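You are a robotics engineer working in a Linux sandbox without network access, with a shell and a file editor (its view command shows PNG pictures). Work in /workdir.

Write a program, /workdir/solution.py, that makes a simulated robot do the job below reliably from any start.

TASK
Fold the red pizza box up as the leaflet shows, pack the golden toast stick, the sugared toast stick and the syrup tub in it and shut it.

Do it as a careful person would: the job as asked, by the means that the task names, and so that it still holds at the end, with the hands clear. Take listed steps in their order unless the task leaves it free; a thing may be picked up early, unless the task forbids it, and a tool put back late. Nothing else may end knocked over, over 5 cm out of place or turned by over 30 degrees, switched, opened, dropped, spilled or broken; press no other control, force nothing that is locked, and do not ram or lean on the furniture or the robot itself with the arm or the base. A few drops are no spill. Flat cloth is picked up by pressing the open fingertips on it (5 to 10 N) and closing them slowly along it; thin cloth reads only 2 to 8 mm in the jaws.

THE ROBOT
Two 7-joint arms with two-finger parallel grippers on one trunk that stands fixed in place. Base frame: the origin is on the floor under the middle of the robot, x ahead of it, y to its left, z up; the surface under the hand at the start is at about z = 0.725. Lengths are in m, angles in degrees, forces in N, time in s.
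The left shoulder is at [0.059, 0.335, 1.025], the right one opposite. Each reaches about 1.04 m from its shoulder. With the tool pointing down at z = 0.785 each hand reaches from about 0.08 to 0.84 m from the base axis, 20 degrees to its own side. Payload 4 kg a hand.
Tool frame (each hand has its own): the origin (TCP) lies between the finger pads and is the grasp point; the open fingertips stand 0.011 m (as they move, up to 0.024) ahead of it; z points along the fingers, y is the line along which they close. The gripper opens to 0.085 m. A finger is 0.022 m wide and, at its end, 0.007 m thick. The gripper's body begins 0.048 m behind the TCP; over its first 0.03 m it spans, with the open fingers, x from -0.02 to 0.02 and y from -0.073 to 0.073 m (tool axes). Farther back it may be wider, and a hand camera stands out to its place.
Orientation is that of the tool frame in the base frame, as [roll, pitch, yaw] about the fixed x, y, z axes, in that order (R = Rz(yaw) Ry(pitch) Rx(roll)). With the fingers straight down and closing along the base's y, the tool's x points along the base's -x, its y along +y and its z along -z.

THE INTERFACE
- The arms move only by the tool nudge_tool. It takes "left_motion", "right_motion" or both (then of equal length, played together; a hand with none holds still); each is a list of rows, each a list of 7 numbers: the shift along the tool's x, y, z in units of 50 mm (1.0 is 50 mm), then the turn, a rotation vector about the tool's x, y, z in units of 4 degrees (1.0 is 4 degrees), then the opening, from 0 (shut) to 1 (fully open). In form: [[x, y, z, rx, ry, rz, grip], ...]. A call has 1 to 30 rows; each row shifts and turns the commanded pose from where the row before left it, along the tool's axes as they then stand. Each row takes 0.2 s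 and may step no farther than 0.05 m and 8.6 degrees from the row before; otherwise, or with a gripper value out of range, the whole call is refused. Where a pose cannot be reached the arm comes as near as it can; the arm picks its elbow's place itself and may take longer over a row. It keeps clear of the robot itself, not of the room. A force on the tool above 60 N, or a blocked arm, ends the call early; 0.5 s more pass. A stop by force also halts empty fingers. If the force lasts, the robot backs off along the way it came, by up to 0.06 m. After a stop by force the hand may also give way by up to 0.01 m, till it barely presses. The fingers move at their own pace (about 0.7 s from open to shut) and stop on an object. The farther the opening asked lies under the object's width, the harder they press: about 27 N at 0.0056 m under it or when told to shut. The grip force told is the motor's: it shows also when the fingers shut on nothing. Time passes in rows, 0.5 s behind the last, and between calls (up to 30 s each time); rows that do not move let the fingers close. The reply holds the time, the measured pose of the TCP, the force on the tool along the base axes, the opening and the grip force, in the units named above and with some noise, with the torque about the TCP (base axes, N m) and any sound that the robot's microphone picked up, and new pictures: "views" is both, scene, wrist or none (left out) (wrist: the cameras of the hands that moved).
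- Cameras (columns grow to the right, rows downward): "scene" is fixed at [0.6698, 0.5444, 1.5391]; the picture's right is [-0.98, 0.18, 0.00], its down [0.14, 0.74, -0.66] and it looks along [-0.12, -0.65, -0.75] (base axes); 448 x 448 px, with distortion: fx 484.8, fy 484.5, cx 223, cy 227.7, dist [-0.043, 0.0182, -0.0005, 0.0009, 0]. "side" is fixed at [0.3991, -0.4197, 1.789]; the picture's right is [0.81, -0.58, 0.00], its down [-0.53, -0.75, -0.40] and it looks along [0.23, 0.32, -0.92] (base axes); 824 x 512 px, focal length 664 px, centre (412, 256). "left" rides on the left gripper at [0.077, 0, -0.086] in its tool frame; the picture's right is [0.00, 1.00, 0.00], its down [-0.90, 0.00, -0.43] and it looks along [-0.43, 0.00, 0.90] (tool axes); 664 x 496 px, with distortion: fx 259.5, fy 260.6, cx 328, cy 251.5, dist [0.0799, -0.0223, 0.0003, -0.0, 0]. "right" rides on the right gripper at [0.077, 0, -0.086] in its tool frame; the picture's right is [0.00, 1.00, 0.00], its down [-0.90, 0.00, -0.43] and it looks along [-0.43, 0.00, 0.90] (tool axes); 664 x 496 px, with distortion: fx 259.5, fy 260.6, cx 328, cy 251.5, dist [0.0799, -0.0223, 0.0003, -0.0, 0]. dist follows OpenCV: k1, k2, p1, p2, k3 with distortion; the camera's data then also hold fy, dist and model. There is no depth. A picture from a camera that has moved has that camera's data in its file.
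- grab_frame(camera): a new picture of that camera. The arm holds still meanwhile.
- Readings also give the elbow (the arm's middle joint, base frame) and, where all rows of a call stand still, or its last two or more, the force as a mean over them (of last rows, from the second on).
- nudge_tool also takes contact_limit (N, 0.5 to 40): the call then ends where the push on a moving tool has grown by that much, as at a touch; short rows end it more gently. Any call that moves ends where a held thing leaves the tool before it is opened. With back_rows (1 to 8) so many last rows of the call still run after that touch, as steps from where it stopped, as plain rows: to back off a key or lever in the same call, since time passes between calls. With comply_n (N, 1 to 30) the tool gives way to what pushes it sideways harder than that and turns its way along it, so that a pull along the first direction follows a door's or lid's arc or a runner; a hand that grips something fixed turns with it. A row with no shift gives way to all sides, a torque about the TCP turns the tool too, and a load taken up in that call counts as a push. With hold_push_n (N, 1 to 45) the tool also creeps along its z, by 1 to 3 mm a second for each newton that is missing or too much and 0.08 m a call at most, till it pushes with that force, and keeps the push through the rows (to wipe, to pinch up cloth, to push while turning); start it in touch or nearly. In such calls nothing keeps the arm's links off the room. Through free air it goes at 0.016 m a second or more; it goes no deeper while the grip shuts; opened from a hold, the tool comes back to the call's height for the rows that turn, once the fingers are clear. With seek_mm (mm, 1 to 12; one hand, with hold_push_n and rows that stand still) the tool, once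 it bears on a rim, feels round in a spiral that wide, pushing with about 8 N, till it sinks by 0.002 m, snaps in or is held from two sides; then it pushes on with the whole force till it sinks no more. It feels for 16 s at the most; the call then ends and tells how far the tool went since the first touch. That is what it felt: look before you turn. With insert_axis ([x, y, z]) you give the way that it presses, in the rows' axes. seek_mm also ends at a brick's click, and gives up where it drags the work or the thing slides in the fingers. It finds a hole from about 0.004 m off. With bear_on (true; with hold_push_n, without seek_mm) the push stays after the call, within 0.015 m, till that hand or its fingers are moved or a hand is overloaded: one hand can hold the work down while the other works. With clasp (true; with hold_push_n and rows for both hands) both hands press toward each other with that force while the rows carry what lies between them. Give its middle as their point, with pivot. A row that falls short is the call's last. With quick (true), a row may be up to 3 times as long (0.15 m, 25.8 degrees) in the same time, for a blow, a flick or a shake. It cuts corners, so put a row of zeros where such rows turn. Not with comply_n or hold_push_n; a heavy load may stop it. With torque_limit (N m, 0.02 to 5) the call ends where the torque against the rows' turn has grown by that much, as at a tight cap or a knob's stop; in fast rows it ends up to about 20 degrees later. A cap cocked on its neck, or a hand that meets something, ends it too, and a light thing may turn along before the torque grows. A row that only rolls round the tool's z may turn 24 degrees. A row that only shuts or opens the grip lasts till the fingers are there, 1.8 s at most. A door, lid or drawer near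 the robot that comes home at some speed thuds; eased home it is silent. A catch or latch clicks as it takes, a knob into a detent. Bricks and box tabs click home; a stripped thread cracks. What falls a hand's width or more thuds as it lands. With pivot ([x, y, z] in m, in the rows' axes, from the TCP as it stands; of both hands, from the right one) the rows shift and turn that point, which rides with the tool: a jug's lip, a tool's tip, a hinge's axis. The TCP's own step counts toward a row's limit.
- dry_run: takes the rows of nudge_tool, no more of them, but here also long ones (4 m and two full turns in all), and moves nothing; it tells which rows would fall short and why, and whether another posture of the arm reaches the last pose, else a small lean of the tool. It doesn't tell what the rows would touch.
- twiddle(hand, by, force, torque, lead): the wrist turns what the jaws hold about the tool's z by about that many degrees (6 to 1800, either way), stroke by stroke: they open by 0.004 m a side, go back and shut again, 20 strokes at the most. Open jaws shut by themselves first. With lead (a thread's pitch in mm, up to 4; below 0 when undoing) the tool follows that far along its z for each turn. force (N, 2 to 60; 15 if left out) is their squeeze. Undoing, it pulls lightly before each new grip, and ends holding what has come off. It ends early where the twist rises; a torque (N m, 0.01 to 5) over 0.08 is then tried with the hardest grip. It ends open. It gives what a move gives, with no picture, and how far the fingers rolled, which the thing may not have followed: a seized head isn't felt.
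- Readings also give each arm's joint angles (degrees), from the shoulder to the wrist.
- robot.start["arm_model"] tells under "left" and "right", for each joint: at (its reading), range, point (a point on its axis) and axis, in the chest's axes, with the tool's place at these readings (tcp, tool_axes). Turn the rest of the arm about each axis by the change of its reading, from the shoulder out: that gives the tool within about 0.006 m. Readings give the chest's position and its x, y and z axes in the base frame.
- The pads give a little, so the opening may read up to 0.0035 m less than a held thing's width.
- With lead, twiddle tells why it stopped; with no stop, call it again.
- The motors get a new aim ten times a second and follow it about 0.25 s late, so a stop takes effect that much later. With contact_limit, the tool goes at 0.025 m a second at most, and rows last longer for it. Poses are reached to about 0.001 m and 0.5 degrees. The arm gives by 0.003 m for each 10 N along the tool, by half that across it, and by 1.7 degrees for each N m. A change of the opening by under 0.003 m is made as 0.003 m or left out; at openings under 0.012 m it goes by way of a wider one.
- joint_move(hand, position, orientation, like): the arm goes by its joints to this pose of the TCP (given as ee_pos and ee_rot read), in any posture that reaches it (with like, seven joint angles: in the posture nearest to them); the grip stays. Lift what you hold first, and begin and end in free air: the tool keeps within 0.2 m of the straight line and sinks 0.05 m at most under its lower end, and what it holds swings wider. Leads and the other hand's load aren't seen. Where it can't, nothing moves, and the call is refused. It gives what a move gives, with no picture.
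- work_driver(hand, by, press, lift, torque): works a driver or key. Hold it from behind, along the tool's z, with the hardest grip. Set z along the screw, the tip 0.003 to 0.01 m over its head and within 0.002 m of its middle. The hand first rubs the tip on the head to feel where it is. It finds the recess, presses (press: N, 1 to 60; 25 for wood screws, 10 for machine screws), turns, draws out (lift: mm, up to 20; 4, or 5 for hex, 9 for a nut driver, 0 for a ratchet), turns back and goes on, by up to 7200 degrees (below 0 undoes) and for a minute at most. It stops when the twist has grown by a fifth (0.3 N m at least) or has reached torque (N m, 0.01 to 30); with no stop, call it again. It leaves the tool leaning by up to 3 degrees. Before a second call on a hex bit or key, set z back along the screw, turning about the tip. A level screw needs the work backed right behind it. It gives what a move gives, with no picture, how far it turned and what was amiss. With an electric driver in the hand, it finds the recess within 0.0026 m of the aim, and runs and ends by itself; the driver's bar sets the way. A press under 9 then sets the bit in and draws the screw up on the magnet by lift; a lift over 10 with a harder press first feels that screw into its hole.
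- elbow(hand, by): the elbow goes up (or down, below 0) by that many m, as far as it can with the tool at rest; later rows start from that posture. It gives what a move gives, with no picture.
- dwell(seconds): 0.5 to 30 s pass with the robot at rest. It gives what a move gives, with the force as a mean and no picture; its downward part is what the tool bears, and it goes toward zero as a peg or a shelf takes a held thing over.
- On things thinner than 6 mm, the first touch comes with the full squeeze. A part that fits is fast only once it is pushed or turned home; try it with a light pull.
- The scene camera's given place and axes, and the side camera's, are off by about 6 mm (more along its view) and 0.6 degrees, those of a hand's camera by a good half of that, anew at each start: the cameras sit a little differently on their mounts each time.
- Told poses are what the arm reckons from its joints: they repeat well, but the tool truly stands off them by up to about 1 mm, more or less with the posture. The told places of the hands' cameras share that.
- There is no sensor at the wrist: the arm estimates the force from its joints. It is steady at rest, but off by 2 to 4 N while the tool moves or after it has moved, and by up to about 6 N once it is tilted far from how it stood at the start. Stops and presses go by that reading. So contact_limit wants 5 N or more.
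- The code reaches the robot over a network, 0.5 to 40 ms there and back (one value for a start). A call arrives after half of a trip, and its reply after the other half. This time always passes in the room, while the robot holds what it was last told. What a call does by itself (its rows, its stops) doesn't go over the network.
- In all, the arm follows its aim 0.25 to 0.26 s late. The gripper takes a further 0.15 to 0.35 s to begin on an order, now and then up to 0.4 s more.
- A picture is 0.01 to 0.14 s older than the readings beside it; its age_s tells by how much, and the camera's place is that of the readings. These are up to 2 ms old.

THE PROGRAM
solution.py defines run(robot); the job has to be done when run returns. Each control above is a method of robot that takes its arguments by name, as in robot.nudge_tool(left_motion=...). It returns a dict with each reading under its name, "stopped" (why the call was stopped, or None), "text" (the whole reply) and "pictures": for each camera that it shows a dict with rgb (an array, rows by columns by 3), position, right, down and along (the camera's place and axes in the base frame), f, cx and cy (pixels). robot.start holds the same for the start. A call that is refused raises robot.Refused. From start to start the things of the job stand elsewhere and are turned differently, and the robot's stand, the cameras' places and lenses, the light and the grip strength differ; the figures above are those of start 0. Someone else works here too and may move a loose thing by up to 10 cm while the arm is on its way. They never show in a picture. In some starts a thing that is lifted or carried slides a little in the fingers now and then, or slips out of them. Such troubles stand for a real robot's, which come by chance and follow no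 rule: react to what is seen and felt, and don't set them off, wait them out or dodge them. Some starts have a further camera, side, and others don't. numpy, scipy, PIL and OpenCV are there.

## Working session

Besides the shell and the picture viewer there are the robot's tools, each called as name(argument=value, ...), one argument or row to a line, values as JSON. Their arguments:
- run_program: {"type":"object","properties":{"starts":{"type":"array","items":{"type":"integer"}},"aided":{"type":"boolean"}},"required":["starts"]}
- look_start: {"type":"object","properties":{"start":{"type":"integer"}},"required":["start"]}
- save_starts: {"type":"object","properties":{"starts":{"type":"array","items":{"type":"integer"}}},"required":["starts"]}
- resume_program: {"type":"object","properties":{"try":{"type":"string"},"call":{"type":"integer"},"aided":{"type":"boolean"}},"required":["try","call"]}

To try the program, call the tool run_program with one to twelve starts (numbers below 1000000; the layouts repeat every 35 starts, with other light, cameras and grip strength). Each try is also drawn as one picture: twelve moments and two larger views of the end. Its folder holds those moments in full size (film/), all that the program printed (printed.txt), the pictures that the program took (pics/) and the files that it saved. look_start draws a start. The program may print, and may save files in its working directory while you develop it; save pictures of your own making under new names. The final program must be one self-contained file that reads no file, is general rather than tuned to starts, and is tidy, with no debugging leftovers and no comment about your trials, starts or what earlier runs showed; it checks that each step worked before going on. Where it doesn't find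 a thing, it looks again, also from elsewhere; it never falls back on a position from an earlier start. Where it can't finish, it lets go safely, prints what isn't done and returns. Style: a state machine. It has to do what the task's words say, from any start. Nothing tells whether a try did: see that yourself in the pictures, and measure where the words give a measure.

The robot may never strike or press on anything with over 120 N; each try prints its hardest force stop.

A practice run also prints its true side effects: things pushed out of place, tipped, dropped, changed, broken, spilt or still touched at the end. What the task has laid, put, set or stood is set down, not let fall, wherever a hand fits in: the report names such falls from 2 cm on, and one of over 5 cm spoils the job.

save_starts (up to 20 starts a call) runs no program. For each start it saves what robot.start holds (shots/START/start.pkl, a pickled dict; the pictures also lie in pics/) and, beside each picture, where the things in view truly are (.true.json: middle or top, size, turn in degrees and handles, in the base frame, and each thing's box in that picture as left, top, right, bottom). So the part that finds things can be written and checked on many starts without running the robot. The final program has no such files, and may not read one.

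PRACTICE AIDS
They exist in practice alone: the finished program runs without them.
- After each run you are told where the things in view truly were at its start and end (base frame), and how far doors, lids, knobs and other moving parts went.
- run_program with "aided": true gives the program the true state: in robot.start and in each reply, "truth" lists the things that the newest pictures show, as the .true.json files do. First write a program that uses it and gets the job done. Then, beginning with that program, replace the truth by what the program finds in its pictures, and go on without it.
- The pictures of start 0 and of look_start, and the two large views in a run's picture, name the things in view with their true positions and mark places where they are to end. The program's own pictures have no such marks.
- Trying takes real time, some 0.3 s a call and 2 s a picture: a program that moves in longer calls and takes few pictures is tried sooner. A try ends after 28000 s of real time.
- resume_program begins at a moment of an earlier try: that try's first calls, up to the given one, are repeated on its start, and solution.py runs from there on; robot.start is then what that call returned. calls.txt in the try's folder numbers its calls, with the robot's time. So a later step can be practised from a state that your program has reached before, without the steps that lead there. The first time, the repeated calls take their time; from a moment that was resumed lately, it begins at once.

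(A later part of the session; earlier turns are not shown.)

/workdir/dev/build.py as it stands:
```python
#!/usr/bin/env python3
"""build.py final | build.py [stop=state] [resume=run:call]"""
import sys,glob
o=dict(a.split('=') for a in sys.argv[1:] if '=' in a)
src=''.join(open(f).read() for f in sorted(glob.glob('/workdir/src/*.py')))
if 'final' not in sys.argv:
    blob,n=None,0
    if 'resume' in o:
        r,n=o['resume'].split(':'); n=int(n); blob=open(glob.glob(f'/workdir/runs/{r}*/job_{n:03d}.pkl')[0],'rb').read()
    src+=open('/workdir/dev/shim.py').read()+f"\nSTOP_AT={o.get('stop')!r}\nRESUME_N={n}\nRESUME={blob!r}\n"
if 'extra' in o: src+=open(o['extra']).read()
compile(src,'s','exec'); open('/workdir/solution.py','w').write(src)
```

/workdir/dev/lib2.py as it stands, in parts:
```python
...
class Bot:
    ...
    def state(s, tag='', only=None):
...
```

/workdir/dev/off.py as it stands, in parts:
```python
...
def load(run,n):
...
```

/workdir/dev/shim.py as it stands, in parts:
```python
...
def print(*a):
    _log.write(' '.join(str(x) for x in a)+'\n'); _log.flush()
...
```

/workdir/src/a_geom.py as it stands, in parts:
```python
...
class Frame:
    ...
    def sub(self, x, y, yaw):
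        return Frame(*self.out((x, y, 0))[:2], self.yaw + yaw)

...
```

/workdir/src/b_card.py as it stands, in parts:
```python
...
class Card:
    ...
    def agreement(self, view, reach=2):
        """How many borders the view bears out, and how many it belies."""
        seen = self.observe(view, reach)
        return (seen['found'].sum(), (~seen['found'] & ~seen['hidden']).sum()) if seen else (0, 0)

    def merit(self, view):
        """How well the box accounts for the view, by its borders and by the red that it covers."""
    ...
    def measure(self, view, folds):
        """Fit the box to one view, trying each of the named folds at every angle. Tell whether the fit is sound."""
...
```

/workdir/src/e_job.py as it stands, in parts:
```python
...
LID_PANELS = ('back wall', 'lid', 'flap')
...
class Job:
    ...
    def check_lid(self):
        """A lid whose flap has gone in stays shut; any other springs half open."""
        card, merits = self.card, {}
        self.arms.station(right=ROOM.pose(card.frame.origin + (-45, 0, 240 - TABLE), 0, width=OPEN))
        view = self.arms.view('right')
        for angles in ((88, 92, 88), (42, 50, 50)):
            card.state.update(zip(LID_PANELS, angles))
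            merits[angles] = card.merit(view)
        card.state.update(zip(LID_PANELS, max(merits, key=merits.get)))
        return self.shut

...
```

View /workdir/tmp/a.jpg

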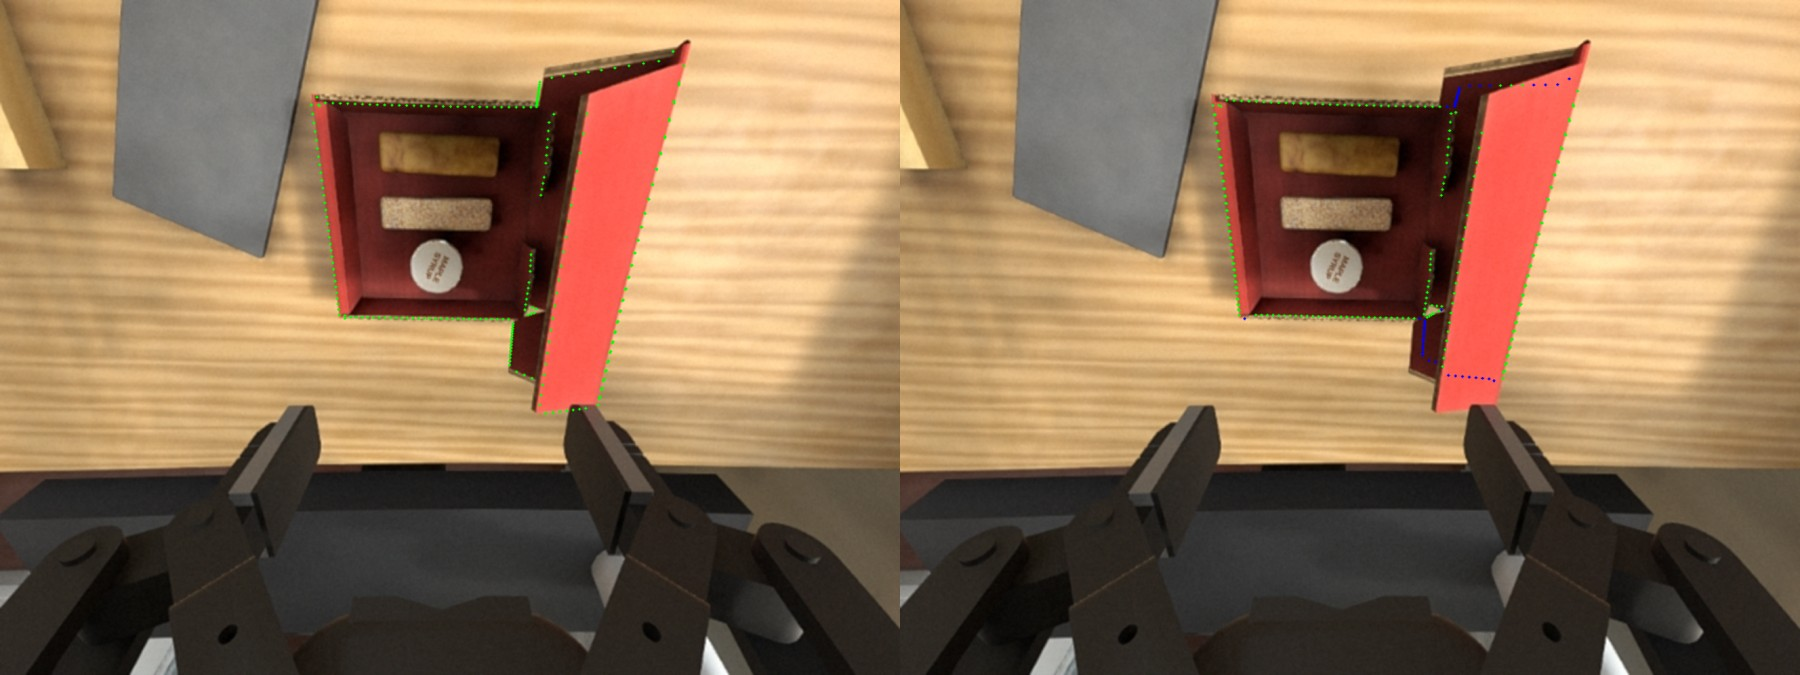

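```bash
cd /workdir; export OMP_NUM_THREADS=1; cat > tmp/ed.py <<'EOF'
import sys; sys.path.insert(0,'dev'); from sub import sub
sub('src/e_job.py',[("for angles in ((88, 92, 88), (42, 50, 50)):","for angles in [(88, 92, 88)] + [(wall, 50, 50) for wall in range(30, 72, 3)]:")])
EOF
python3 tmp/ed.py; cat > tmp/t.py <<'EOF'
exec(open('/workdir/dev/off.py').read())
for r,n in [('064_start29',384),('064_start29',403),('063_start29',384),('062_start27',402),('062_start33',428),('061_start10',381)]:
    v,c,t,T=load(r,n); m={}
    for a in [(88, 92, 88)] + [(wall, 50, 50) for wall in range(30, 72, 3)]:
        c.state.update(zip(LID_PANELS,a)); m[a]=round(c.merit(v))
    print(r,n,list(m.values())); c.state.update(zip(LID_PANELS,max(m,key=m.get))); print(c.measure(v,LID_PANELS),[round(c.state[k]) for k in LID_PANELS],c.agreement(v))
EOF
python3 tmp/t.py; python3 dev/build.py
```

```text
064_start29 384 [517, 942, 808, 707, 600, 481, 428, 382, 293, 213, 147, 102, 81, -42, -110]
True [13, 42, 21] (np.int64(262), np.int64(20))
064_start29 403 [550, -132, -6, 87, 254, 390, 547, 724, 1097, 733, 556, 446, 300, 254, 157]
True [49, 53, 47] (np.int64(276), np.int64(1))
063_start29 384 [517, 944, 812, 709, 603, 481, 429, 382, 295, 216, 151, 107, 88, -37, -107]
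True [8, 49, 10] (np.int64(257), np.int64(24))
062_start27 402 [686, -1026, -904, -818, -756, -645, -550, -399, -256, -107, 48, 228, 228, 150, 151]
True [89, 89, 88] (np.int64(210), np.int64(0))
062_start33 428 [759, -787, -634, -590, -535, -434, -350, -226, -100, 35, 172, 333, 342, 267, 241]
True [91, 88, 69] (np.int64(235), np.int64(0))
061_start10 381 [728, -747, -622, -603, -514, -440, -329, -201, -78, 70, 203, 326, 272, 231, 204]
True [91, 88, 69] (np.int64(225), np.int64(0))
```

run_program(
  starts=[34,33,36,38,39,40],
  aided=true,
)

```text
start 34: the program ran to its end; ended at 725 s after 388 calls; force stops 0; side effects: none; picture: runs/065_start34/film.png
truly, at the start (base frame, m): red pizza box middle [0.505, -0.013, 0.726], turned 99.0 degrees; golden toast stick middle [0.558, 0.221, 0.743], turned -68.0 degrees; red pizza box inside top [0.503, -0.014, 0.728], turned 99.0 degrees; sugared toast stick middle [0.615, 0.24, 0.743], turned -77.0 degrees; syrup tub middle [0.677, 0.26, 0.747], turned -72.0 degrees; purple straw middle [0.57, 0.4, 0.8], turned 0.0 degrees; yellow straw middle [0.62, 0.4, 0.8], turned 0.0 degrees; red pizza box left side middle [0.521, -0.114, 0.726], turned to -0.0 degrees (shut 90.0, open 0.0); green straw middle [0.67, 0.4, 0.8], turned 0.0 degrees; red pizza box left front ear middle [0.627, -0.097, 0.726], turned to -0.0 degrees (shut 90.0, open 0.0); red pizza box left back ear middle [0.416, -0.131, 0.726], turned to 0.0 degrees (shut 90.0, open 0.0); straw holder middle [0.62, 0.4, 0.741], turned 0.0 degrees; purple straw cap middle [0.555, 0.47, 0.735], turned -90.0 degrees; red pizza box front wall middle [0.611, 0.004, 0.726], turned to -0.0 degrees (shut 90.0, open 0.0); red pizza box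 back wall middle [0.399, -0.03, 0.726], turned to -0.0 degrees (shut 90.0, open 0.0); red pizza box wall top middle [0.639, 0.008, 0.726], turned to -0.0 degrees (shut 90.0, open 0.0)
truly, at the end (base frame, m): red pizza box middle [0.513, -0.064, 0.726], turned 179.0 degrees; golden toast stick middle [0.561, -0.068, 0.738], turned -93.0 degrees; red pizza box inside top [0.513, -0.065, 0.728], turned 179.0 degrees; sugared toast stick middle [0.517, -0.064, 0.738], turned -92.0 degrees; syrup tub middle [0.475, -0.063, 0.742], turned 17.0 degrees; red pizza box lid middle [0.513, -0.07, 0.778], turned to 91.1 degrees (shut 90.0, open 0.0); red pizza box right lid wing middle [0.444, -0.065, 0.758], turned to 97.3 degrees (shut 90.0, open 0.0); red pizza box wall top middle [0.515, 0.015, 0.778], turned to 88.5 degrees (shut 90.0, open 0.0); red pizza box right side middle [0.437, -0.062, 0.752], turned to 89.2 degrees (shut 90.0, open 0.0); red pizza box right back ear middle [0.463, -0.141, 0.752], turned to 89.5 degrees (shut 90.0, open 0.0); red pizza box lid flap middle [0.515, 0.007, 0.757], turned to 88.8 degrees (shut 90.0, open 0.0); red pizza box right front ear middle [0.468, 0.016, 0.752], turned to 89.6 degrees (shut 90.0, open 0.0); red pizza box back wall middle [0.511, -0.146, 0.752], turned to 88.9 degrees (shut 90.0, open 0.0); red pizza box inner wall middle [0.515, 0.011, 0.752], turned to 90.7 degrees (shut 90.0, open 0.0); red pizza box front wall middle [0.515, 0.018, 0.752], turned to 89.4 degrees (shut 90.0, open 0.0); red pizza box left lid wing middle [0.585, -0.068, 0.758], turned to 91.2 degrees (shut 90.0, open 0.0)
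truly, parts that move: red pizza box left side turns from 90 (shut) to 0 (open) degrees: -0 at the start, -0 to 144.7 on the way, 89.6 at the end; red pizza box left front ear turns from 90 (shut) to 0 (open) degrees: -0 at the start, -23.5 to 150.1 on the way, 89.6 at the end; red pizza box left back ear turns from 90 (shut) to 0 (open) degrees: 0 at the start, -23.5 to 150.3 on the way, 89.5 at the end; red pizza box front wall turns from 90 (shut) to 0 (open) degrees: -0 at the start, -0.2 to 90.6 on the way, 89.4 at the end; red pizza box back wall turns from 90 (shut) to 0 (open) degrees: -0 at the start, -1.7 to 90.6 on the way, 88.9 at the end; red pizza box wall top turns from 90 (shut) to 0 (open) degrees: -0 at the start, -0 to 90.3 on the way, 88.5 at the end; red pizza box right side turns from 90 (shut) to 0 (open) degrees: -0 at the start, -0 to 144.9 on the way, 89.2 at the end; red pizza box right back ear turns from 90 (shut) to 0 (open) degrees: 0 at the start, -24.1 to 160.4 on the way, 89.5 at the end
DONE None

start 33: the program ran to its end; ended at 722 s after 391 calls; force stops 0; side effects: none; picture: runs/065_start33/film.png
truly, at the start (base frame, m): red pizza box middle [0.561, -0.149, 0.726], turned 157.0 degrees; golden toast stick middle [0.592, 0.138, 0.743], turned 111.0 degrees; red pizza box inside top [0.561, -0.15, 0.728], turned 157.0 degrees; sugared toast stick middle [0.535, 0.12, 0.743], turned 102.0 degrees; syrup tub middle [0.473, 0.1, 0.747], turned 107.0 degrees; purple straw middle [0.57, 0.25, 0.8], turned 0.0 degrees; yellow straw middle [0.62, 0.25, 0.8], turned 0.0 degrees; red pizza box back wall middle [0.52, -0.248, 0.726], turned to -0.0 degrees (shut 90.0, open 0.0); red pizza box right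 side middle [0.467, -0.109, 0.726], turned to -0.0 degrees (shut 90.0, open 0.0); red pizza box right back ear middle [0.426, -0.208, 0.726], turned to 0.0 degrees (shut 90.0, open 0.0); green straw middle [0.67, 0.25, 0.8], turned 0.0 degrees; red pizza box left side middle [0.656, -0.188, 0.726], turned to -0.0 degrees (shut 90.0, open 0.0); red pizza box left back ear middle [0.615, -0.286, 0.726], turned to 0.0 degrees (shut 90.0, open 0.0); red pizza box front wall middle [0.602, -0.049, 0.726], turned to -0.0 degrees (shut 90.0, open 0.0); red pizza box lid middle [0.481, -0.342, 0.726], turned to 0.0 degrees (shut 90.0, open 0.0); red pizza box right front ear middle [0.508, -0.01, 0.726], turned to -0.0 degrees (shut 90.0, open 0.0)
truly, at the end (base frame, m): red pizza box middle [0.514, -0.102, 0.726], turned 178.0 degrees; golden toast stick middle [0.562, -0.105, 0.738], turned 86.0 degrees; red pizza box inside top [0.513, -0.103, 0.728], turned 178.0 degrees; sugared toast stick middle [0.519, -0.101, 0.738], turned 88.0 degrees; syrup tub middle [0.474, -0.102, 0.742], turned -165.0 degrees; red pizza box lid middle [0.513, -0.108, 0.777], turned to 91.7 degrees (shut 90.0, open 0.0); purple straw middle [0.57, 0.25, 0.8], turned 0.0 degrees; red pizza box right lid wing middle [0.444, -0.102, 0.758], turned to 96.1 degrees (shut 90.0, open 0.0); red pizza box wall top middle [0.517, -0.023, 0.778], turned to 88.6 degrees (shut 90.0, open 0.0); red pizza box right side middle [0.437, -0.098, 0.752], turned to 89.2 degrees (shut 90.0, open 0.0); red pizza box right back ear middle [0.462, -0.178, 0.752], turned to 89.5 degrees (shut 90.0, open 0.0); red pizza box lid flap middle [0.517, -0.031, 0.756], turned to 88.2 degrees (shut 90.0, open 0.0); red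 pizza box back wall middle [0.51, -0.184, 0.752], turned to 88.5 degrees (shut 90.0, open 0.0); red pizza box right front ear middle [0.469, -0.021, 0.752], turned to 89.6 degrees (shut 90.0, open 0.0); red pizza box inner wall middle [0.517, -0.027, 0.752], turned to 90.6 degrees (shut 90.0, open 0.0); yellow straw middle [0.62, 0.25, 0.8], turned 0.0 degrees
truly, parts that move: red pizza box back wall turns from 90 (shut) to 0 (open) degrees: -0 at the start, -1.1 to 90.6 on the way, 88.5 at the end; red pizza box right side turns from 90 (shut) to 0 (open) degrees: -0 at the start, -0 to 143.6 on the way, 89.2 at the end; red pizza box right back ear turns from 90 (shut) to 0 (open) degrees: 0 at the start, -20.5 to 159.5 on the way, 89.5 at the end; red pizza box left side turns from 90 (shut) to 0 (open) degrees: -0 at the start, -0 to 142.6 on the way, 89.4 at the end; red pizza box left back ear turns from 90 (shut) to 0 (open) degrees: 0 at the start, -17.6 to 150.2 on the way, 89.5 at the end; red pizza box front wall turns from 90 (shut) to 0 (open) degrees: -0 at the start, -0 to 90.6 on the way, 89.4 at the end; red pizza box lid turns from 90 (shut) to 0 (open) degrees: 0 at the start, -2.8 to 91.7 on the way, 91.7 at the end; red pizza box right front ear turns from 90 (shut) to 0 (open) degrees: -0 at the start, -20.5 to 156.1 on the way, 89.6 at the end
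DONE None

start 36: the program ran to its end; ended at 799 s after 424 calls; force stops 0; side effects: none; picture: runs/065_start36/film.png
truly, at the start (base frame, m): red pizza box middle [0.494, -0.013, 0.726], turned 50.0 degrees; golden toast stick middle [0.529, 0.235, 0.743], turned -90.0 degrees; red pizza box inside top [0.493, -0.012, 0.728], turned 50.0 degrees; sugared toast stick middle [0.589, 0.231, 0.743], turned -99.0 degrees; syrup tub middle [0.654, 0.227, 0.747], turned -94.0 degrees; purple straw middle [0.57, 0.35, 0.8], turned 0.0 degrees; yellow straw middle [0.62, 0.35, 0.8], turned 0.0 degrees; green straw middle [0.67, 0.35, 0.8], turned 0.0 degrees; red pizza box left side middle [0.429, -0.092, 0.726], turned to -0.0 degrees (shut 90.0, open 0.0); red pizza box left front ear middle [0.511, -0.161, 0.726], turned to -0.0 degrees (shut 90.0, open 0.0); purple straw cap middle [0.555, 0.42, 0.735], turned -90.0 degrees; purple beaker lid middle [0.525, 0.505, 0.735], turned -90.0 degrees; green straw cap middle [0.62, 0.42, 0.735], turned -90.0 degrees; straw holder middle [0.62, 0.35, 0.741], turned 0.0 degrees; red pizza box left back ear middle [0.347, -0.023, 0.726], turned to 0.0 degrees (shut 90.0, open 0.0); red pizza box front wall middle [0.577, -0.082, 0.726], turned to -0.0 degrees (shut 90.0, open 0.0)
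truly, at the end (base frame, m): red pizza box middle [0.512, -0.064, 0.726], turned 179.0 degrees; golden toast stick middle [0.561, -0.066, 0.738], turned -93.0 degrees; red pizza box inside top [0.512, -0.066, 0.728], turned 179.0 degrees; sugared toast stick middle [0.517, -0.064, 0.738], turned -91.0 degrees; syrup tub middle [0.475, -0.064, 0.742], turned -9.0 degrees; red pizza box lid middle [0.512, -0.071, 0.778], turned to 92.4 degrees (shut 90.0, open 0.0); red pizza box right lid wing middle [0.442, -0.066, 0.758], turned to 97.0 degrees (shut 90.0, open 0.0); red pizza box wall top middle [0.513, 0.014, 0.778], turned to 88.6 degrees (shut 90.0, open 0.0); red pizza box right side middle [0.435, -0.062, 0.752], turned to 89.3 degrees (shut 90.0, open 0.0); purple straw middle [0.57, 0.35, 0.8], turned 0.0 degrees; red pizza box right back ear middle [0.462, -0.141, 0.752], turned to 89.5 degrees (shut 90.0, open 0.0); red pizza box lid flap middle [0.513, 0.006, 0.757], turned to 87.3 degrees (shut 90.0, open 0.0); red pizza box right front ear middle [0.466, 0.015, 0.752], turned to 89.6 degrees (shut 90.0, open 0.0); red pizza box back wall middle [0.51, -0.147, 0.752], turned to 87.5 degrees (shut 90.0, open 0.0); red pizza box inner wall middle [0.513, 0.011, 0.752], turned to 90.6 degrees (shut 90.0, open 0.0); red pizza box front wall middle [0.514, 0.018, 0.752], turned to 89.4 degrees (shut 90.0, open 0.0)
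truly, parts that move: red pizza box left side turns from 90 (shut) to 0 (open) degrees: -0 at the start, -0 to 143.8 on the way, 89.2 at the end; red pizza box left front ear turns from 90 (shut) to 0 (open) degrees: -0 at the start, -21.1 to 150.6 on the way, 89.6 at the end; red pizza box left back ear turns from 90 (shut) to 0 (open) degrees: 0 at the start, -21.1 to 148.8 on the way, 89.4 at the end; red pizza box front wall turns from 90 (shut) to 0 (open) degrees: -0 at the start, -0.1 to 90.7 on the way, 89.4 at the end; red pizza box right lid wing turns from 90 (shut) to 0 (open) degrees: 0 at the start, 0 to 166 on the way, 97 at the end; red pizza box right back ear turns from 90 (shut) to 0 (open) degrees: 0 at the start, -21.5 to 161.8 on the way, 89.5 at the end; red pizza box lid turns from 90 (shut) to 0 (open) degrees: 0 at the start, -0.6 to 92.4 on the way, 92.4 at the end; red pizza box back wall turns from 90 (shut) to 0 (open) degrees: -0 at the start, -1.4 to 90.5 on the way, 87.5 at the end
DONE None

start 38: the program ran to its end; ended at 738 s after 395 calls; force stops 0; side effects: none; picture: runs/065_start38/film.png
truly, at the start (base frame, m): red pizza box middle [0.534, -0.013, 0.726], turned 68.0 degrees; golden toast stick middle [0.702, 0.221, 0.743], turned 107.0 degrees; red pizza box inside top [0.533, -0.013, 0.728], turned 68.0 degrees; sugared toast stick middle [0.644, 0.208, 0.743], turned 98.0 degrees; syrup tub middle [0.58, 0.194, 0.747], turned 103.0 degrees; purple straw middle [0.62, 0.35, 0.8], turned 0.0 degrees; red pizza box left side middle [0.497, -0.108, 0.726], turned to -0.0 degrees (shut 90.0, open 0.0); red pizza box left back ear middle [0.397, -0.069, 0.726], turned to 0.0 degrees (shut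 90.0, open 0.0); yellow straw middle [0.67, 0.35, 0.8], turned 0.0 degrees; red pizza box back wall middle [0.435, 0.026, 0.726], turned to -0.0 degrees (shut 90.0, open 0.0); red pizza box left front ear middle [0.597, -0.148, 0.726], turned to -0.0 degrees (shut 90.0, open 0.0); purple straw cap middle [0.605, 0.42, 0.735], turned -90.0 degrees; red pizza box left lid wing middle [0.303, -0.02, 0.726], turned to 0.0 degrees (shut 90.0, open 0.0); green straw middle [0.72, 0.35, 0.8], turned 0.0 degrees; purple beaker lid middle [0.575, 0.505, 0.735], turned -90.0 degrees; red pizza box front wall middle [0.634, -0.053, 0.726], turned to -0.0 degrees (shut 90.0, open 0.0)
truly, at the end (base frame, m): red pizza box middle [0.513, -0.063, 0.726], turned 180.0 degrees; golden toast stick middle [0.563, -0.067, 0.738], turned 89.0 degrees; red pizza box inside top [0.513, -0.065, 0.728], turned 180.0 degrees; sugared toast stick middle [0.519, -0.063, 0.738], turned 90.0 degrees; syrup tub middle [0.474, -0.065, 0.742], turned -168.0 degrees; red pizza box lid middle [0.513, -0.069, 0.777], turned to 91.5 degrees (shut 90.0, open 0.0); red pizza box right lid wing middle [0.444, -0.066, 0.758], turned to 96.7 degrees (shut 90.0, open 0.0); red pizza box wall top middle [0.514, 0.015, 0.778], turned to 88.5 degrees (shut 90.0, open 0.0); red pizza box right side middle [0.436, -0.063, 0.752], turned to 89.2 degrees (shut 90.0, open 0.0); red pizza box right back ear middle [0.465, -0.142, 0.752], turned to 89.5 degrees (shut 90.0, open 0.0); red pizza box lid flap middle [0.514, 0.008, 0.756], turned to 88.4 degrees (shut 90.0, open 0.0); red pizza box right front ear middle [0.466, 0.015, 0.752], turned to 89.6 degrees (shut 90.0, open 0.0); red pizza box back wall middle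 [0.513, -0.145, 0.752], turned to 88.7 degrees (shut 90.0, open 0.0); red pizza box inner wall middle [0.514, 0.011, 0.752], turned to 90.7 degrees (shut 90.0, open 0.0); red pizza box front wall middle [0.514, 0.019, 0.752], turned to 89.4 degrees (shut 90.0, open 0.0); red pizza box left lid wing middle [0.585, -0.066, 0.758], turned to 90.1 degrees (shut 90.0, open 0.0)
truly, parts that move: red pizza box left side turns from 90 (shut) to 0 (open) degrees: -0 at the start, -0 to 145.5 on the way, 89.4 at the end; red pizza box left back ear turns from 90 (shut) to 0 (open) degrees: 0 at the start, -25.7 to 150.5 on the way, 89.5 at the end; red pizza box back wall turns from 90 (shut) to 0 (open) degrees: -0 at the start, -1.6 to 90.6 on the way, 88.7 at the end; red pizza box left front ear turns from 90 (shut) to 0 (open) degrees: -0 at the start, -25.7 to 148.7 on the way, 89.6 at the end; red pizza box left lid wing turns from 90 (shut) to 0 (open) degrees: 0 at the start, 0 to 162.7 on the way, 90.1 at the end; red pizza box front wall turns from 90 (shut) to 0 (open) degrees: -0 at the start, -0 to 90.6 on the way, 89.4 at the end; red pizza box right back ear turns from 90 (shut) to 0 (open) degrees: 0 at the start, -23.1 to 161.4 on the way, 89.5 at the end; red pizza box right lid wing turns from 90 (shut) to 0 (open) degrees: 0 at the start, 0 to 165.3 on the way, 96.7 at the end
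DONE None

start 39: the program ran to its end; ended at 772 s after 412 calls; force stops 0; side effects: none; picture: runs/065_start39/film.png
truly, at the start (base frame, m): red pizza box middle [0.51, -0.131, 0.726], turned -143.0 degrees; golden toast stick middle [0.532, 0.177, 0.743], turned -100.0 degrees; red pizza box inside top [0.511, -0.132, 0.728], turned -143.0 degrees; sugared toast stick middle [0.59, 0.162, 0.743], turned -109.0 degrees; syrup tub middle [0.653, 0.147, 0.747], turned -104.0 degrees; purple straw middle [0.57, 0.3, 0.8], turned 0.0 degrees; yellow straw middle [0.62, 0.3, 0.8], turned 0.0 degrees; red pizza box right back ear middle [0.493, -0.278, 0.726], turned to 0.0 degrees (shut 90.0, open 0.0); red pizza box back wall middle [0.575, -0.217, 0.726], turned to -0.0 degrees (shut 90.0, open 0.0); red pizza box right side middle [0.429, -0.193, 0.726], turned to -0.0 degrees (shut 90.0, open 0.0); green straw middle [0.67, 0.3, 0.8], turned 0.0 degrees; serving slate middle [0.595, 0.161, 0.729], turned -104.0 degrees; red pizza box right lid wing middle [0.565, -0.356, 0.726], turned to 0.0 degrees (shut 90.0, open 0.0); red pizza box lid middle [0.637, -0.298, 0.726], turned to 0.0 degrees (shut 90.0, open 0.0); red pizza box left back ear middle [0.656, -0.155, 0.726], turned to 0.0 degrees (shut 90.0, open 0.0); red pizza box left side middle [0.592, -0.069, 0.726], turned to -0.0 degrees (shut 90.0, open 0.0)
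truly, at the end (base frame, m): red pizza box middle [0.513, -0.064, 0.726], turned 178.0 degrees; golden toast stick middle [0.561, -0.066, 0.738], turned -93.0 degrees; red pizza box inside top [0.513, -0.065, 0.728], turned 178.0 degrees; sugared toast stick middle [0.519, -0.063, 0.738], turned -92.0 degrees; syrup tub middle [0.475, -0.062, 0.742], turned -15.0 degrees; red pizza box lid middle [0.513, -0.071, 0.778], turned to 91.9 degrees (shut 90.0, open 0.0); purple straw middle [0.57, 0.3, 0.8], turned 0.0 degrees; red pizza box right lid wing middle [0.443, -0.065, 0.759], turned to 96.2 degrees (shut 90.0, open 0.0); red pizza box wall top middle [0.515, 0.015, 0.778], turned to 88.7 degrees (shut 90.0, open 0.0); red pizza box right side middle [0.436, -0.061, 0.752], turned to 89.2 degrees (shut 90.0, open 0.0); red pizza box right back ear middle [0.462, -0.14, 0.752], turned to 89.4 degrees (shut 90.0, open 0.0); red pizza box lid flap middle [0.515, 0.007, 0.758], turned to 87.7 degrees (shut 90.0, open 0.0); red pizza box right front ear middle [0.468, 0.016, 0.752], turned to 89.6 degrees (shut 90.0, open 0.0); red pizza box back wall middle [0.511, -0.146, 0.752], turned to 87.5 degrees (shut 90.0, open 0.0); red pizza box inner wall middle [0.515, 0.011, 0.752], turned to 90.5 degrees (shut 90.0, open 0.0); red pizza box front wall middle [0.516, 0.018, 0.752], turned to 89.4 degrees (shut 90.0, open 0.0)
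truly, parts that move: red pizza box right back ear turns from 90 (shut) to 0 (open) degrees: 0 at the start, -24.2 to 157.7 on the way, 89.4 at the end; red pizza box back wall turns from 90 (shut) to 0 (open) degrees: -0 at the start, -1.6 to 90.5 on the way, 87.5 at the end; red pizza box right side turns from 90 (shut) to 0 (open) degrees: -0 at the start, -0 to 145 on the way, 89.2 at the end; red pizza box right lid wing turns from 90 (shut) to 0 (open) degrees: 0 at the start, 0 to 164.5 on the way, 96.2 at the end; red pizza box lid turns from 90 (shut) to 0 (open) degrees: 0 at the start, -1.4 to 91.9 on the way, 91.9 at the end; red pizza box left back ear turns from 90 (shut) to 0 (open) degrees: 0 at the start, -13.7 to 149.5 on the way, 89.4 at the end; red pizza box left side turns from 90 (shut) to 0 (open) degrees: -0 at the start, -0 to 141.2 on the way, 89.5 at the end; red pizza box right front ear turns from 90 (shut) to 0 (open) degrees: -0 at the start, -24.2 to 156.1 on the way, 89.6 at the end
DONE None

start 40: the program ran to its end; ended at 726 s after 391 calls; force stops 0; side effects: none; picture: runs/065_start40/film.png
truly, at the start (base frame, m): red pizza box middle [0.655, -0.326, 0.726], turned 81.0 degrees; golden toast stick middle [0.648, 0.028, 0.743], turned -83.0 degrees; red pizza box inside top [0.654, -0.325, 0.728], turned 81.0 degrees; sugared toast stick middle [0.708, 0.031, 0.743], turned -92.0 degrees; syrup tub middle [0.772, 0.034, 0.747], turned -87.0 degrees; yellow beaker middle [0.635, 0.65, 0.769], turned -90.0 degrees; red pizza box lid middle [0.448, -0.294, 0.726], turned to 0.0 degrees (shut 90.0, open 0.0); red pizza box left lid wing middle [0.431, -0.385, 0.726], turned to 0.0 degrees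 (shut 90.0, open 0.0); red pizza box lid flap middle [0.352, -0.28, 0.726], turned to 0.0 degrees (shut 90.0, open 0.0); red pizza box back wall middle [0.549, -0.31, 0.726], turned to -0.0 degrees (shut 90.0, open 0.0); red pizza box right lid wing middle [0.459, -0.203, 0.726], turned to 0.0 degrees (shut 90.0, open 0.0); red pizza box left back ear middle [0.534, -0.411, 0.726], turned to 0.0 degrees (shut 90.0, open 0.0); green beaker lid middle [0.625, 0.45, 0.735], turned -90.0 degrees; red pizza box right back ear middle [0.565, -0.209, 0.726], turned to 0.0 degrees (shut 90.0, open 0.0); green beaker middle [0.73, 0.695, 0.769], turned -90.0 degrees; red pizza box left side middle [0.64, -0.427, 0.726], turned to -0.0 degrees (shut 90.0, open 0.0)
truly, at the end (base frame, m): red pizza box middle [0.514, -0.094, 0.726], turned 178.0 degrees; golden toast stick middle [0.563, -0.097, 0.738], turned -94.0 degrees; red pizza box inside top [0.514, -0.095, 0.728], turned 178.0 degrees; sugared toast stick middle [0.519, -0.093, 0.738], turned -93.0 degrees; syrup tub middle [0.473, -0.095, 0.742], turned 5.0 degrees; red pizza box lid middle [0.514, -0.1, 0.776], turned to 92.0 degrees (shut 90.0, open 0.0); red pizza box right lid wing middle [0.445, -0.094, 0.757], turned to 96.8 degrees (shut 90.0, open 0.0); red pizza box wall top middle [0.518, -0.015, 0.778], turned to 89.4 degrees (shut 90.0, open 0.0); red pizza box right side middle [0.438, -0.09, 0.752], turned to 89.3 degrees (shut 90.0, open 0.0); red pizza box right back ear middle [0.463, -0.17, 0.752], turned to 89.5 degrees (shut 90.0, open 0.0); red pizza box lid flap middle [0.517, -0.023, 0.755], turned to 88.0 degrees (shut 90.0, open 0.0); red pizza box back wall middle [0.511, -0.176, 0.752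], turned to 88.8 degrees (shut 90.0, open 0.0); red pizza box right front ear middle [0.47, -0.013, 0.752], turned to 89.6 degrees (shut 90.0, open 0.0); red pizza box inner wall middle [0.518, -0.019, 0.752], turned to 89.8 degrees (shut 90.0, open 0.0); red pizza box front wall middle [0.518, -0.012, 0.752], turned to 89.4 degrees (shut 90.0, open 0.0); red pizza box left lid wing middle [0.586, -0.1, 0.757], turned to 90.8 degrees (shut 90.0, open 0.0)
truly, parts that move: red pizza box lid turns from 90 (shut) to 0 (open) degrees: 0 at the start, -2.6 to 92 on the way, 92 at the end; red pizza box left lid wing turns from 90 (shut) to 0 (open) degrees: 0 at the start, 0 to 163 on the way, 90.8 at the end; red pizza box lid flap turns from 90 (shut) to 0 (open) degrees: 0 at the start, 0 to 105.3 on the way, 88 at the end; red pizza box back wall turns from 90 (shut) to 0 (open) degrees: -0 at the start, -1.3 to 90.6 on the way, 88.8 at the end; red pizza box right lid wing turns from 90 (shut) to 0 (open) degrees: 0 at the start, 0 to 165.5 on the way, 96.8 at the end; red pizza box left back ear turns from 90 (shut) to 0 (open) degrees: 0 at the start, -23.4 to 149 on the way, 89.5 at the end; red pizza box right back ear turns from 90 (shut) to 0 (open) degrees: 0 at the start, -25.8 to 162 on the way, 89.5 at the end; red pizza box left side turns from 90 (shut) to 0 (open) degrees: -0 at the start, -0 to 144.7 on the way, 89.6 at the end
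DONE None
```

```bash
cd /workdir; dev/s 065
```

```text
--- 065_start33
 surve@0 calib@9
     CAL [(251, 6), (223, 2), (240, 2), (211, 1)] [[1.2, -0.9, -0.6, 0.1, 0.4, 0.1], [-0.8, -2.9, -0.3, 0.1, -0.1, -0.1]]
 sides@26 sides@63 sides@99 ears@104 ears@120 ears@139 front@143 front@166
     SEE 174 left ok (245, 13) at 516 -225 181.2 err 1.6 -6.0 0.2 0.3s
 tray@191 lid@196 lid@230 lid@254 lid@279 back@284 back@299 pack@304 pack@324 pack@348 pack@368 shut@368 lid@383 shut@387
     DONE None
--- 065_start34
 surve@0 calib@9
     CAL [(204, 4), (221, 2), (212, 1), (200, 8)] [[-0.8, 0.8, 1.9, -0.3, -0.1, 0.1], [2.5, -0.1, 0.6, -0.1, 0.0, -0.0]]
 sides@26
     SEE 42 right BAD (25, 171) at 533 -208 93.6 err 1.8 -47.5 0.6 0.5s
 sides@61 sides@96 ears@101 ears@117 ears@136 front@140 front@163 tray@190 lid@195 lid@229 lid@254 lid@279 back@284 back@299 pack@304 pack@324 pack@345 pack@365 shut@365 lid@380 shut@384
     DONE None
--- 065_start36
 surve@0 calib@9
     CAL [(226, 1), (205, 1), (233, 1), (245, 3)] [[2.5, 1.1, 3.4, -0.3, 0.1, -0.0], [0.8, -2.9, 5.1, 0.0, 0.0, -0.3]]
 sides@26
     SEE 41 right BAD (20, 197) at 481 -183 50.7 err -28.5 -32.0 3.7 0.5s
 sides@71 sides@108 ears@113 ears@129 ears@148 front@152 front@173 tray@197 lid@202 lid@237 lid@261 lid@286 back@291 back@306 pack@311 pack@331
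     SNAG pack: the fingers closed on nothing at the sugared toast stick
 pack@354
     FOOD 358 sugared toast stick (30, 30) False c=0.02 floor 8.0
     GAUGE False floor 8 err 1.5 0.6 0.6 z 18 tilt 0
 pack@381 pack@401 shut@401 lid@416 shut@420
     DONE None
--- 065_start38
 surve@0 calib@9
     CAL [(207, 1), (192, 5), (227, 1), (224, 4)] [[-1.2, 1.9, 0.8, 0.0, 0.2, 0.1], [-3.7, 4.4, -0.6, -0.1, 0.1, 0.2]]
 sides@26 sides@70
     SEE 91 right ok (209, 0) at 508 -139 179.9 err 1.0 4.7 -0.1 0.3s
     SEE 95 right ok (207, 0) at 509 -140 179.8 err 0.8 4.7 -0.2 RS=0(0) 0.9s
     SEE 103 right ok (205, 0) at 512 -141 180.2 err 0.8 5.1 0.2 RS=19(20) 0.9s
 sides@107 ears@112 ears@127 ears@146 front@150 front@172 tray@196 lid@201 lid@236 lid@261 lid@286 back@291 back@306 pack@311 pack@331 pack@352 pack@372 shut@372 lid@387 shut@391
     DONE None
--- 065_start39
 surve@0 calib@9
     CAL [(201, 2), (229, 1), (215, 1), (237, 3)] [[2.5, -2.7, 0.1, 0.1, -0.2, 0.0], [2.8, 5.1, 8.2, -0.2, -0.1, -0.3]]
 sides@26 sides@62 sides@97 ears@102 ears@118 ears@138 front@142 front@165 tray@189 lid@194 lid@229 lid@253 lid@278 back@283 back@298 pack@303 pack@327
     !! 336 ["stopped in row 9 (left hand): the force on the tool changed by as much as was asked
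     SNAG pack: stopped in row 9 (left hand): the force on the tool changed by as much as was asked
 pack@341
     GAUGE False floor 8 err 0.4 0.9 0.2 z 18 tilt 0
 pack@369 pack@389 shut@389 lid@404 shut@408
     DONE None
--- 065_start40
 surve@0 calib@9
     CAL [(200, 0), (220, 2), (225, 1), (200, 2)] [[0.7, 0.5, -2.3, -0.1, -0.2, -0.1], [3.0, 5.3, 1.8, -0.4, 0.1, -0.3]]
 sides@27 sides@63 sides@98 ears@103 ears@119 ears@139 front@143 front@166 tray@192 lid@197 lid@232 lid@256 lid@282 back@287 back@302 pack@307 pack@327 pack@348 pack@368 shut@368 lid@383 shut@387
     DONE None
```

```bash
cd /workdir; sed -n '/== pack @ 303/,/== pack @ 369/p' runs/065_start39/log.txt | grep -v "rise<\|station<" | cut -c1-190 | sed 's/||.*//; s/  */ /g' | head -48; grep "SEE\|CAL" runs/065_start38/log.txt | sed 's/  */ /g' | cut -c1-100
```

```text
== pack @ 303 t=599
 FOOD 307 golden toast stick [100 60] True c=0.59 floor 8.0 [531.7 177.6] err -0.3 0.6 0.5 z 18
 [308] 608s pick<pack l [ -12 -245 73] e[ 0 0 -0] F[ 1 0 -1] w42/0 
 FOOD 310 golden toast stick (14, 14) True c=0.38 floor 8.0 [532.3 178.6] err 0.3 1.6 0.6 z 18
 [311] 609s pick<pack l [ -13 -246 41] e[ 0 0 -0] F[ 1 0 -1] w42/0 
 [312] 613s pick<pack l [ -13 -247 11] e[ 0 -0 -0] F[ 0 1 -1] w42/0 
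 !! 313 ['stopped in row 8 (left hand): the held thing left the tool; the commanded pose is now the measured one']
 [314] 616s pick<pack l [ -13 -246 11] e[-0 0 0] F[ 1 1 -1] w26/0 
 !! 315 ['stopped in row 8 (left hand): the held thing left the tool; the commanded pose is now the measured one']
 [316] 620s pick<pack l [ -13 -246 11] e[-0 0 0] F[ 1 1 -1] w24/1 
 [317] 623s pick<pack l [ -13 -247 11] e[ 0 -0 0] F[ 0 0 -1] w24/3 
 [318] 624s carry<lay l [ -13 -247 47] e[ 0 -0 -1] F[ 2 -0 -2] w24/4 
 [319] 626s carry<lay l [-28 1 72] e[-0 0 0] F[ 1 1 -1] w24/3 
 SEE 321 left ok (109, 14) at 514 -65 178.5 err 0.6 0.2 0.5 0.5s
 [322] 630s carry<lay l [-28 -0 6] e[ 0 -1 -1] F[ 1 0 -1] w24/3 
 [323] 632s lay<pack l [-27 -0 100] e[ 1 -0 -0] F[ 0 1 -2] w33/0 
 SEE 327 left ok (150, 0) at 514 -65 178.5 err 0.8 0.1 0.5 0.2s
 FOOD 327 golden toast stick (66, 66) True c=0.51 floor 3.0 [542.8 -65.8] err 1.8 1.2 0.4 z 13
== pack @ 327 t=636
 FOOD 331 sugared toast stick [100 60] True c=0.65 floor 8.0 [590.4 163. ] err 0.4 1.0 0.6 z 18
 [332] 642s pick<pack l [ -71 -230 73] e[-1 0 -0] F[ 1 0 -2] w41/0 
 FOOD 334 sugared toast stick (14, 14) True c=0.56 floor 8.0 [590.4 162.1] err 0.4 0.1 0.4 z 18
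 [335] 643s pick<pack l [ -71 -228 41] e[-0 1 -0] F[-0 1 -1] w41/0 
 !! 336 ["stopped in row 9 (left hand): the force on the tool changed by as much as was asked; the commanded pose now lies on the row's line, as far along as the tool got"]
 [336] 646s pick<pack l [ -71 -228 28] e[0 0 0] F[ 1 -0 1] w41/1 
SNAG pack: stopped in row 9 (left hand): the force on the tool changed by as much as was asked; the commanded pose now lies on the row's line, as far along as the tool got
 [337] 647s release<let_go l [ -71 -228 28] e[0 0 0] F[ 1 -1 0] w41/0 | r [174 360 260] e[0 0 0] F[-0 1 -1] w0/21 
 [338] 649s withdraw<let_go l [ -69 -288 200] e[ 1 0 -0] F[ 1 1 -2] w41/0 | r [173 420 360] e[ 0 0 -0] F[ 1 1 -1] w0/21 
== pack @ 341 t=657
 FOOD 345 sugared toast stick (30, 30) True c=0.60 floor 8.0 [562.6 174.6] err 0.6 0.6 0.0 z 18
 [346] 663s gauge<_gauge2 l [-112 -268 158] e[0 0 0] F[ 0 1 -1] w85/0 
 FOOD 348 sugared toast stick (30, 30) True c=0.64 floor 8.0 [562.7 174.3] err 0.7 0.3 -0.0 z 18
 [349] 665s gauge<_gauge2 l [ 4 -301 158] e[ 0 -1 0] F[ 1 -0 -1] w85/0 
 FOOD 351 sugared toast stick (30, 30) True c=0.45 floor 8.0 [562.1 175. ] err 0.1 1.0 0.4 z 18
 GAUGE False floor 8 err 0.4 0.9 0.2 z 18 tilt 0
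 [352] 667s pick<pack l [ -42 -241 73] e[ 0 -0 0] F[ 1 -1 -1] w42/0 
 FOOD 354 sugared toast stick (14, 14) True c=0.50 floor 8.0 [562. 174.] err -0.0 -0.0 -0.1 z 18
 [355] 669s pick<pack l [ -42 -240 42] e[-0 -0 1] F[ 2 -0 -2] w42/0 
 [356] 672s pick<pack l [ -42 -240 11] e[ 0 -0 -0] F[ 1 -1 -2] w42/0 
 !! 357 ['stopped in row 8 (left hand): the held thing left the tool; the commanded pose is now the measured one']
 [358] 676s pick<pack l [ -42 -241 11] e[ 0 -1 0] F[ 1 0 -2] w26/3 
 [359] 677s carry<lay l [ -42 -240 48] e[0 0 0] F[ 1 -1 -2] w26/3 
 [360] 680s carry<lay l [13 -1 73] e[-1 -1 1] F[-1 0 -2] w26/3 
 SEE 362 left ok (111, 16) at 514 -65 178.5 err 0.9 0.5 0.5 0.5s
 [363] 685s carry<lay l [14 0 7] e[-0 0 0] F[-0 -1 -1] w26/3 
 [364] 686s carry<lay l [-6 -0 6] e[-1 -0 -0] F[ 1 1 -2] w26/3 
 [365] 689s lay<pack l [ -5 -0 101] e[ 0 -0 1] F[ 1 -1 -2] w33/0 
 SEE 369 left ok (150, 0) at 514 -64 178.5 err 0.7 0.5 0.5 0.3s
 CAL [(207, 1), (192, 5), (227, 1), (224, 4)] [[-1.2, 1.9, 0.8, 0.0, 0.2, 0.1], [-3.7, 4.4, -0.6, -0
 SEE 30 right ok (215, 1) at 536 -11 68.8 err 2.1 2.3 0.8 0.3s
 SEE 34 right ok (231, 4) at 536 -11 68.7 err 2.0 2.1 0.7 0.3s
 SEE 41 right ok (216, 2) at 527 -170 62.6 err 2.3 1.5 0.6 0.3s
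 SEE 45 right ok (238, 2) at 528 -171 62.6 err 2.5 1.5 0.6 0.3s
 SEE 51 right ok (216, 2) at 525 -231 61.2 err 2.1 1.6 0.2 0.3s
 SEE 55 right ok (222, 1) at 523 -231 61.2 err 0.4 1.6 0.2 0.3s
 SEE 59 right ok (219, 0) at 524 -233 61.1 err 0.3 2.1 0.1 LS=1(0) 0.9s
 SEE 66 right ok (196, 2) at 527 -232 60.0 err -0.1 1.8 0.0 LS=26(25) 0.9s
 SEE 74 right ok (238, 3) at 528 -231 60.1 err 2.9 1.8 0.1 LS=84(84) 0.9s
 SEE 78 right ok (187, 0) at 527 -231 60.1 err 2.5 1.9 0.1 0.3s
 SEE 86 right ok (258, 2) at 509 -141 180.1 err 1.6 2.8 0.1 LS=85(84) 0.9s
 SEE 91 right ok (209, 0) at 508 -139 179.9 err 1.0 4.7 -0.1 0.3s
 SEE 95 right ok (207, 0) at 509 -140 179.8 err 0.8 4.7 -0.2 RS=0(0) 0.9s
 SEE 103 right ok (205, 0) at 512 -141 180.2 err 0.8 5.1 0.2 RS=19(20) 0.9s
 SEE 112 right ok (278, 2) at 512 -143 180.5 err 1.3 2.9 0.5 LS=84(84) RS=84(84) 1.4s
 SEE 116 right ok (277, 2) at 512 -143 180.5 err 1.4 3.2 0.5 RBE=-9(-9) LBE=-10(-10) RFE=-9(-9) LFE=
 SEE 120 right ok (209, 7) at 512 -144 180.5 err 0.9 1.8 0.5 0.3s
 SEE 131 right ok (261, 4) at 516 -143 182.1 err 1.0 3.3 0.1 RBE=93(93) LBE=86(86) RFE=-9(-9) LFE=-1
 SEE 135 left ok (136, 3) at 515 -145 182.1 err -0.3 0.9 0.1 0.3s
 SEE 150 right ok (242, 2) at 516 -142 182.4 err 1.3 2.5 0.4 RBE=93(93) LBE=86(86) RFE=89(88) LFE=86
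 SEE 154 right ok (226, 10) at 517 -142 182.4 err 2.0 2.8 0.4 FW=-3(0) IW=8(0) 1.5s
 SEE 158 left ok (167, 9) at 515 -145 182.3 err 0.3 -0.5 0.3 0.3s
 SEE 162 left ok (166, 13) at 516 -145 182.3 err 0.7 -0.4 0.3 0.3s
 SEE 169 left ok (152, 7) at 516 -146 182.4 err 0.3 -1.3 0.4 FW=1(0) IW=13(20) 1.5s
 SEE 176 right ok (233, 1) at 517 -142 182.6 err 1.4 2.6 0.6 FW=39(40) IW=19(20) 1.5s
 SEE 180 left ok (258, 12) at 517 -145 182.3 err 1.1 0.2 0.3 0.3s
 SEE 201 right ok (179, 1) at 520 -140 182.7 err 1.6 2.7 0.7 FW=91(89) 0.9s
 SEE 205 right ok (240, 1) at 519 -141 182.7 err 0.6 1.6 0.7 0.3s
 SEE 209 right ok (167, 14) at 519 -139 182.7 err 0.9 3.6 0.7 0.3s
 SEE 216 right ok (225, 3) at 508 -60 180.4 err -0.1 1.7 0.4 0.3s
 SEE 220 right ok (97, 5) at 507 -62 180.3 err -1.1 0.2 0.3 0.2s
 SEE 224 right ok (101, 0) at 509 -64 180.4 err -1.2 0.9 0.4 LF=-2(0) 0.9s
 SEE 232 right ok (103, 1) at 509 -64 180.4 err -1.0 1.4 0.4 LF=18(18) 0.9s
 SEE 240 right ok (222, 4) at 509 -61 180.3 err 0.4 2.3 0.3 LF=53(56) 0.9s
 SEE 245 right ok (176, 1) at 509 -62 180.4 err -0.1 0.8 0.4 0.3s
 SEE 249 right ok (179, 3) at 510 -64 180.5 err -0.2 1.1 0.5 LW=-0(0) 0.8s
 SEE 257 right ok (178, 2) at 510 -66 180.1 err -0.2 1.3 0.1 LW=23(23) 0.9s
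 SEE 266 right ok (237, 7) at 510 -62 179.9 err 0.1 2.9 0.9 LF=52(56) LW=95(95) 1.4s
 SEE 271 right ok (163, 1) at 512 -62 179.4 err 1.5 3.3 0.4 0.3s
 SEE 275 right ok (164, 3) at 513 -63 179.4 err 1.0 3.6 0.4 RW=0(0) 0.9s
 SEE 282 right ok (167, 2) at 514 -64 180.0 err 1.1 3.0 -0.0 RW=16(16) 0.8s
 SEE 291 right ok (242, 6) at 513 -64 180.5 err -0.4 3.1 0.5 LF=52(56) LW=95(95) RW=97(97) 2.1s
 SEE 295 right ok (290, 3) at 514 -64 180.5 err 0.6 3.3 0.5 BW=-2(-0) L=2(0) LF=51 2.1s
 SEE 300 right ok (143, 6) at 512 -65 180.4 err -1.2 1.9 0.4 0.3s
 SEE 311 right ok (283, 3) at 513 -66 180.2 err 0.5 2.3 0.2 BW=36(38) L=3(-0) LF=53(56) 2.0s
 SEE 325 left ok (96, 22) at 512 -68 180.0 err -0.6 -0.1 0.0 0.5s
 SEE 331 left ok (148, 0) at 513 -68 180.1 err -0.1 0.3 0.1 0.2s
 SEE 345 left ok (100, 21) at 513 -68 180.1 err -0.3 0.2 0.1 0.5s
 SEE 352 left ok (148, 0) at 513 -68 180.1 err -0.4 -0.1 0.1 0.3s
 SEE 366 left ok (144, 13) at 512 -68 180.1 err -1.0 -0.3 0.1 0.3s
 SEE 372 left ok (148, 0) at 513 -68 180.1 err -0.3 0.1 0.1 0.2s
 SEE 376 right ok (285, 11) at 514 -66 180.1 err 0.7 2.4 0.1 BW=36(38) L=2(-0) LF=54(56) 2.0s
 SEE 395 right ok (214, 0) at 515 -63 180.2 err 2.0 -0.5 0.2 BW=92(89) L=87(92) LF=88(88) 2.0s
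```

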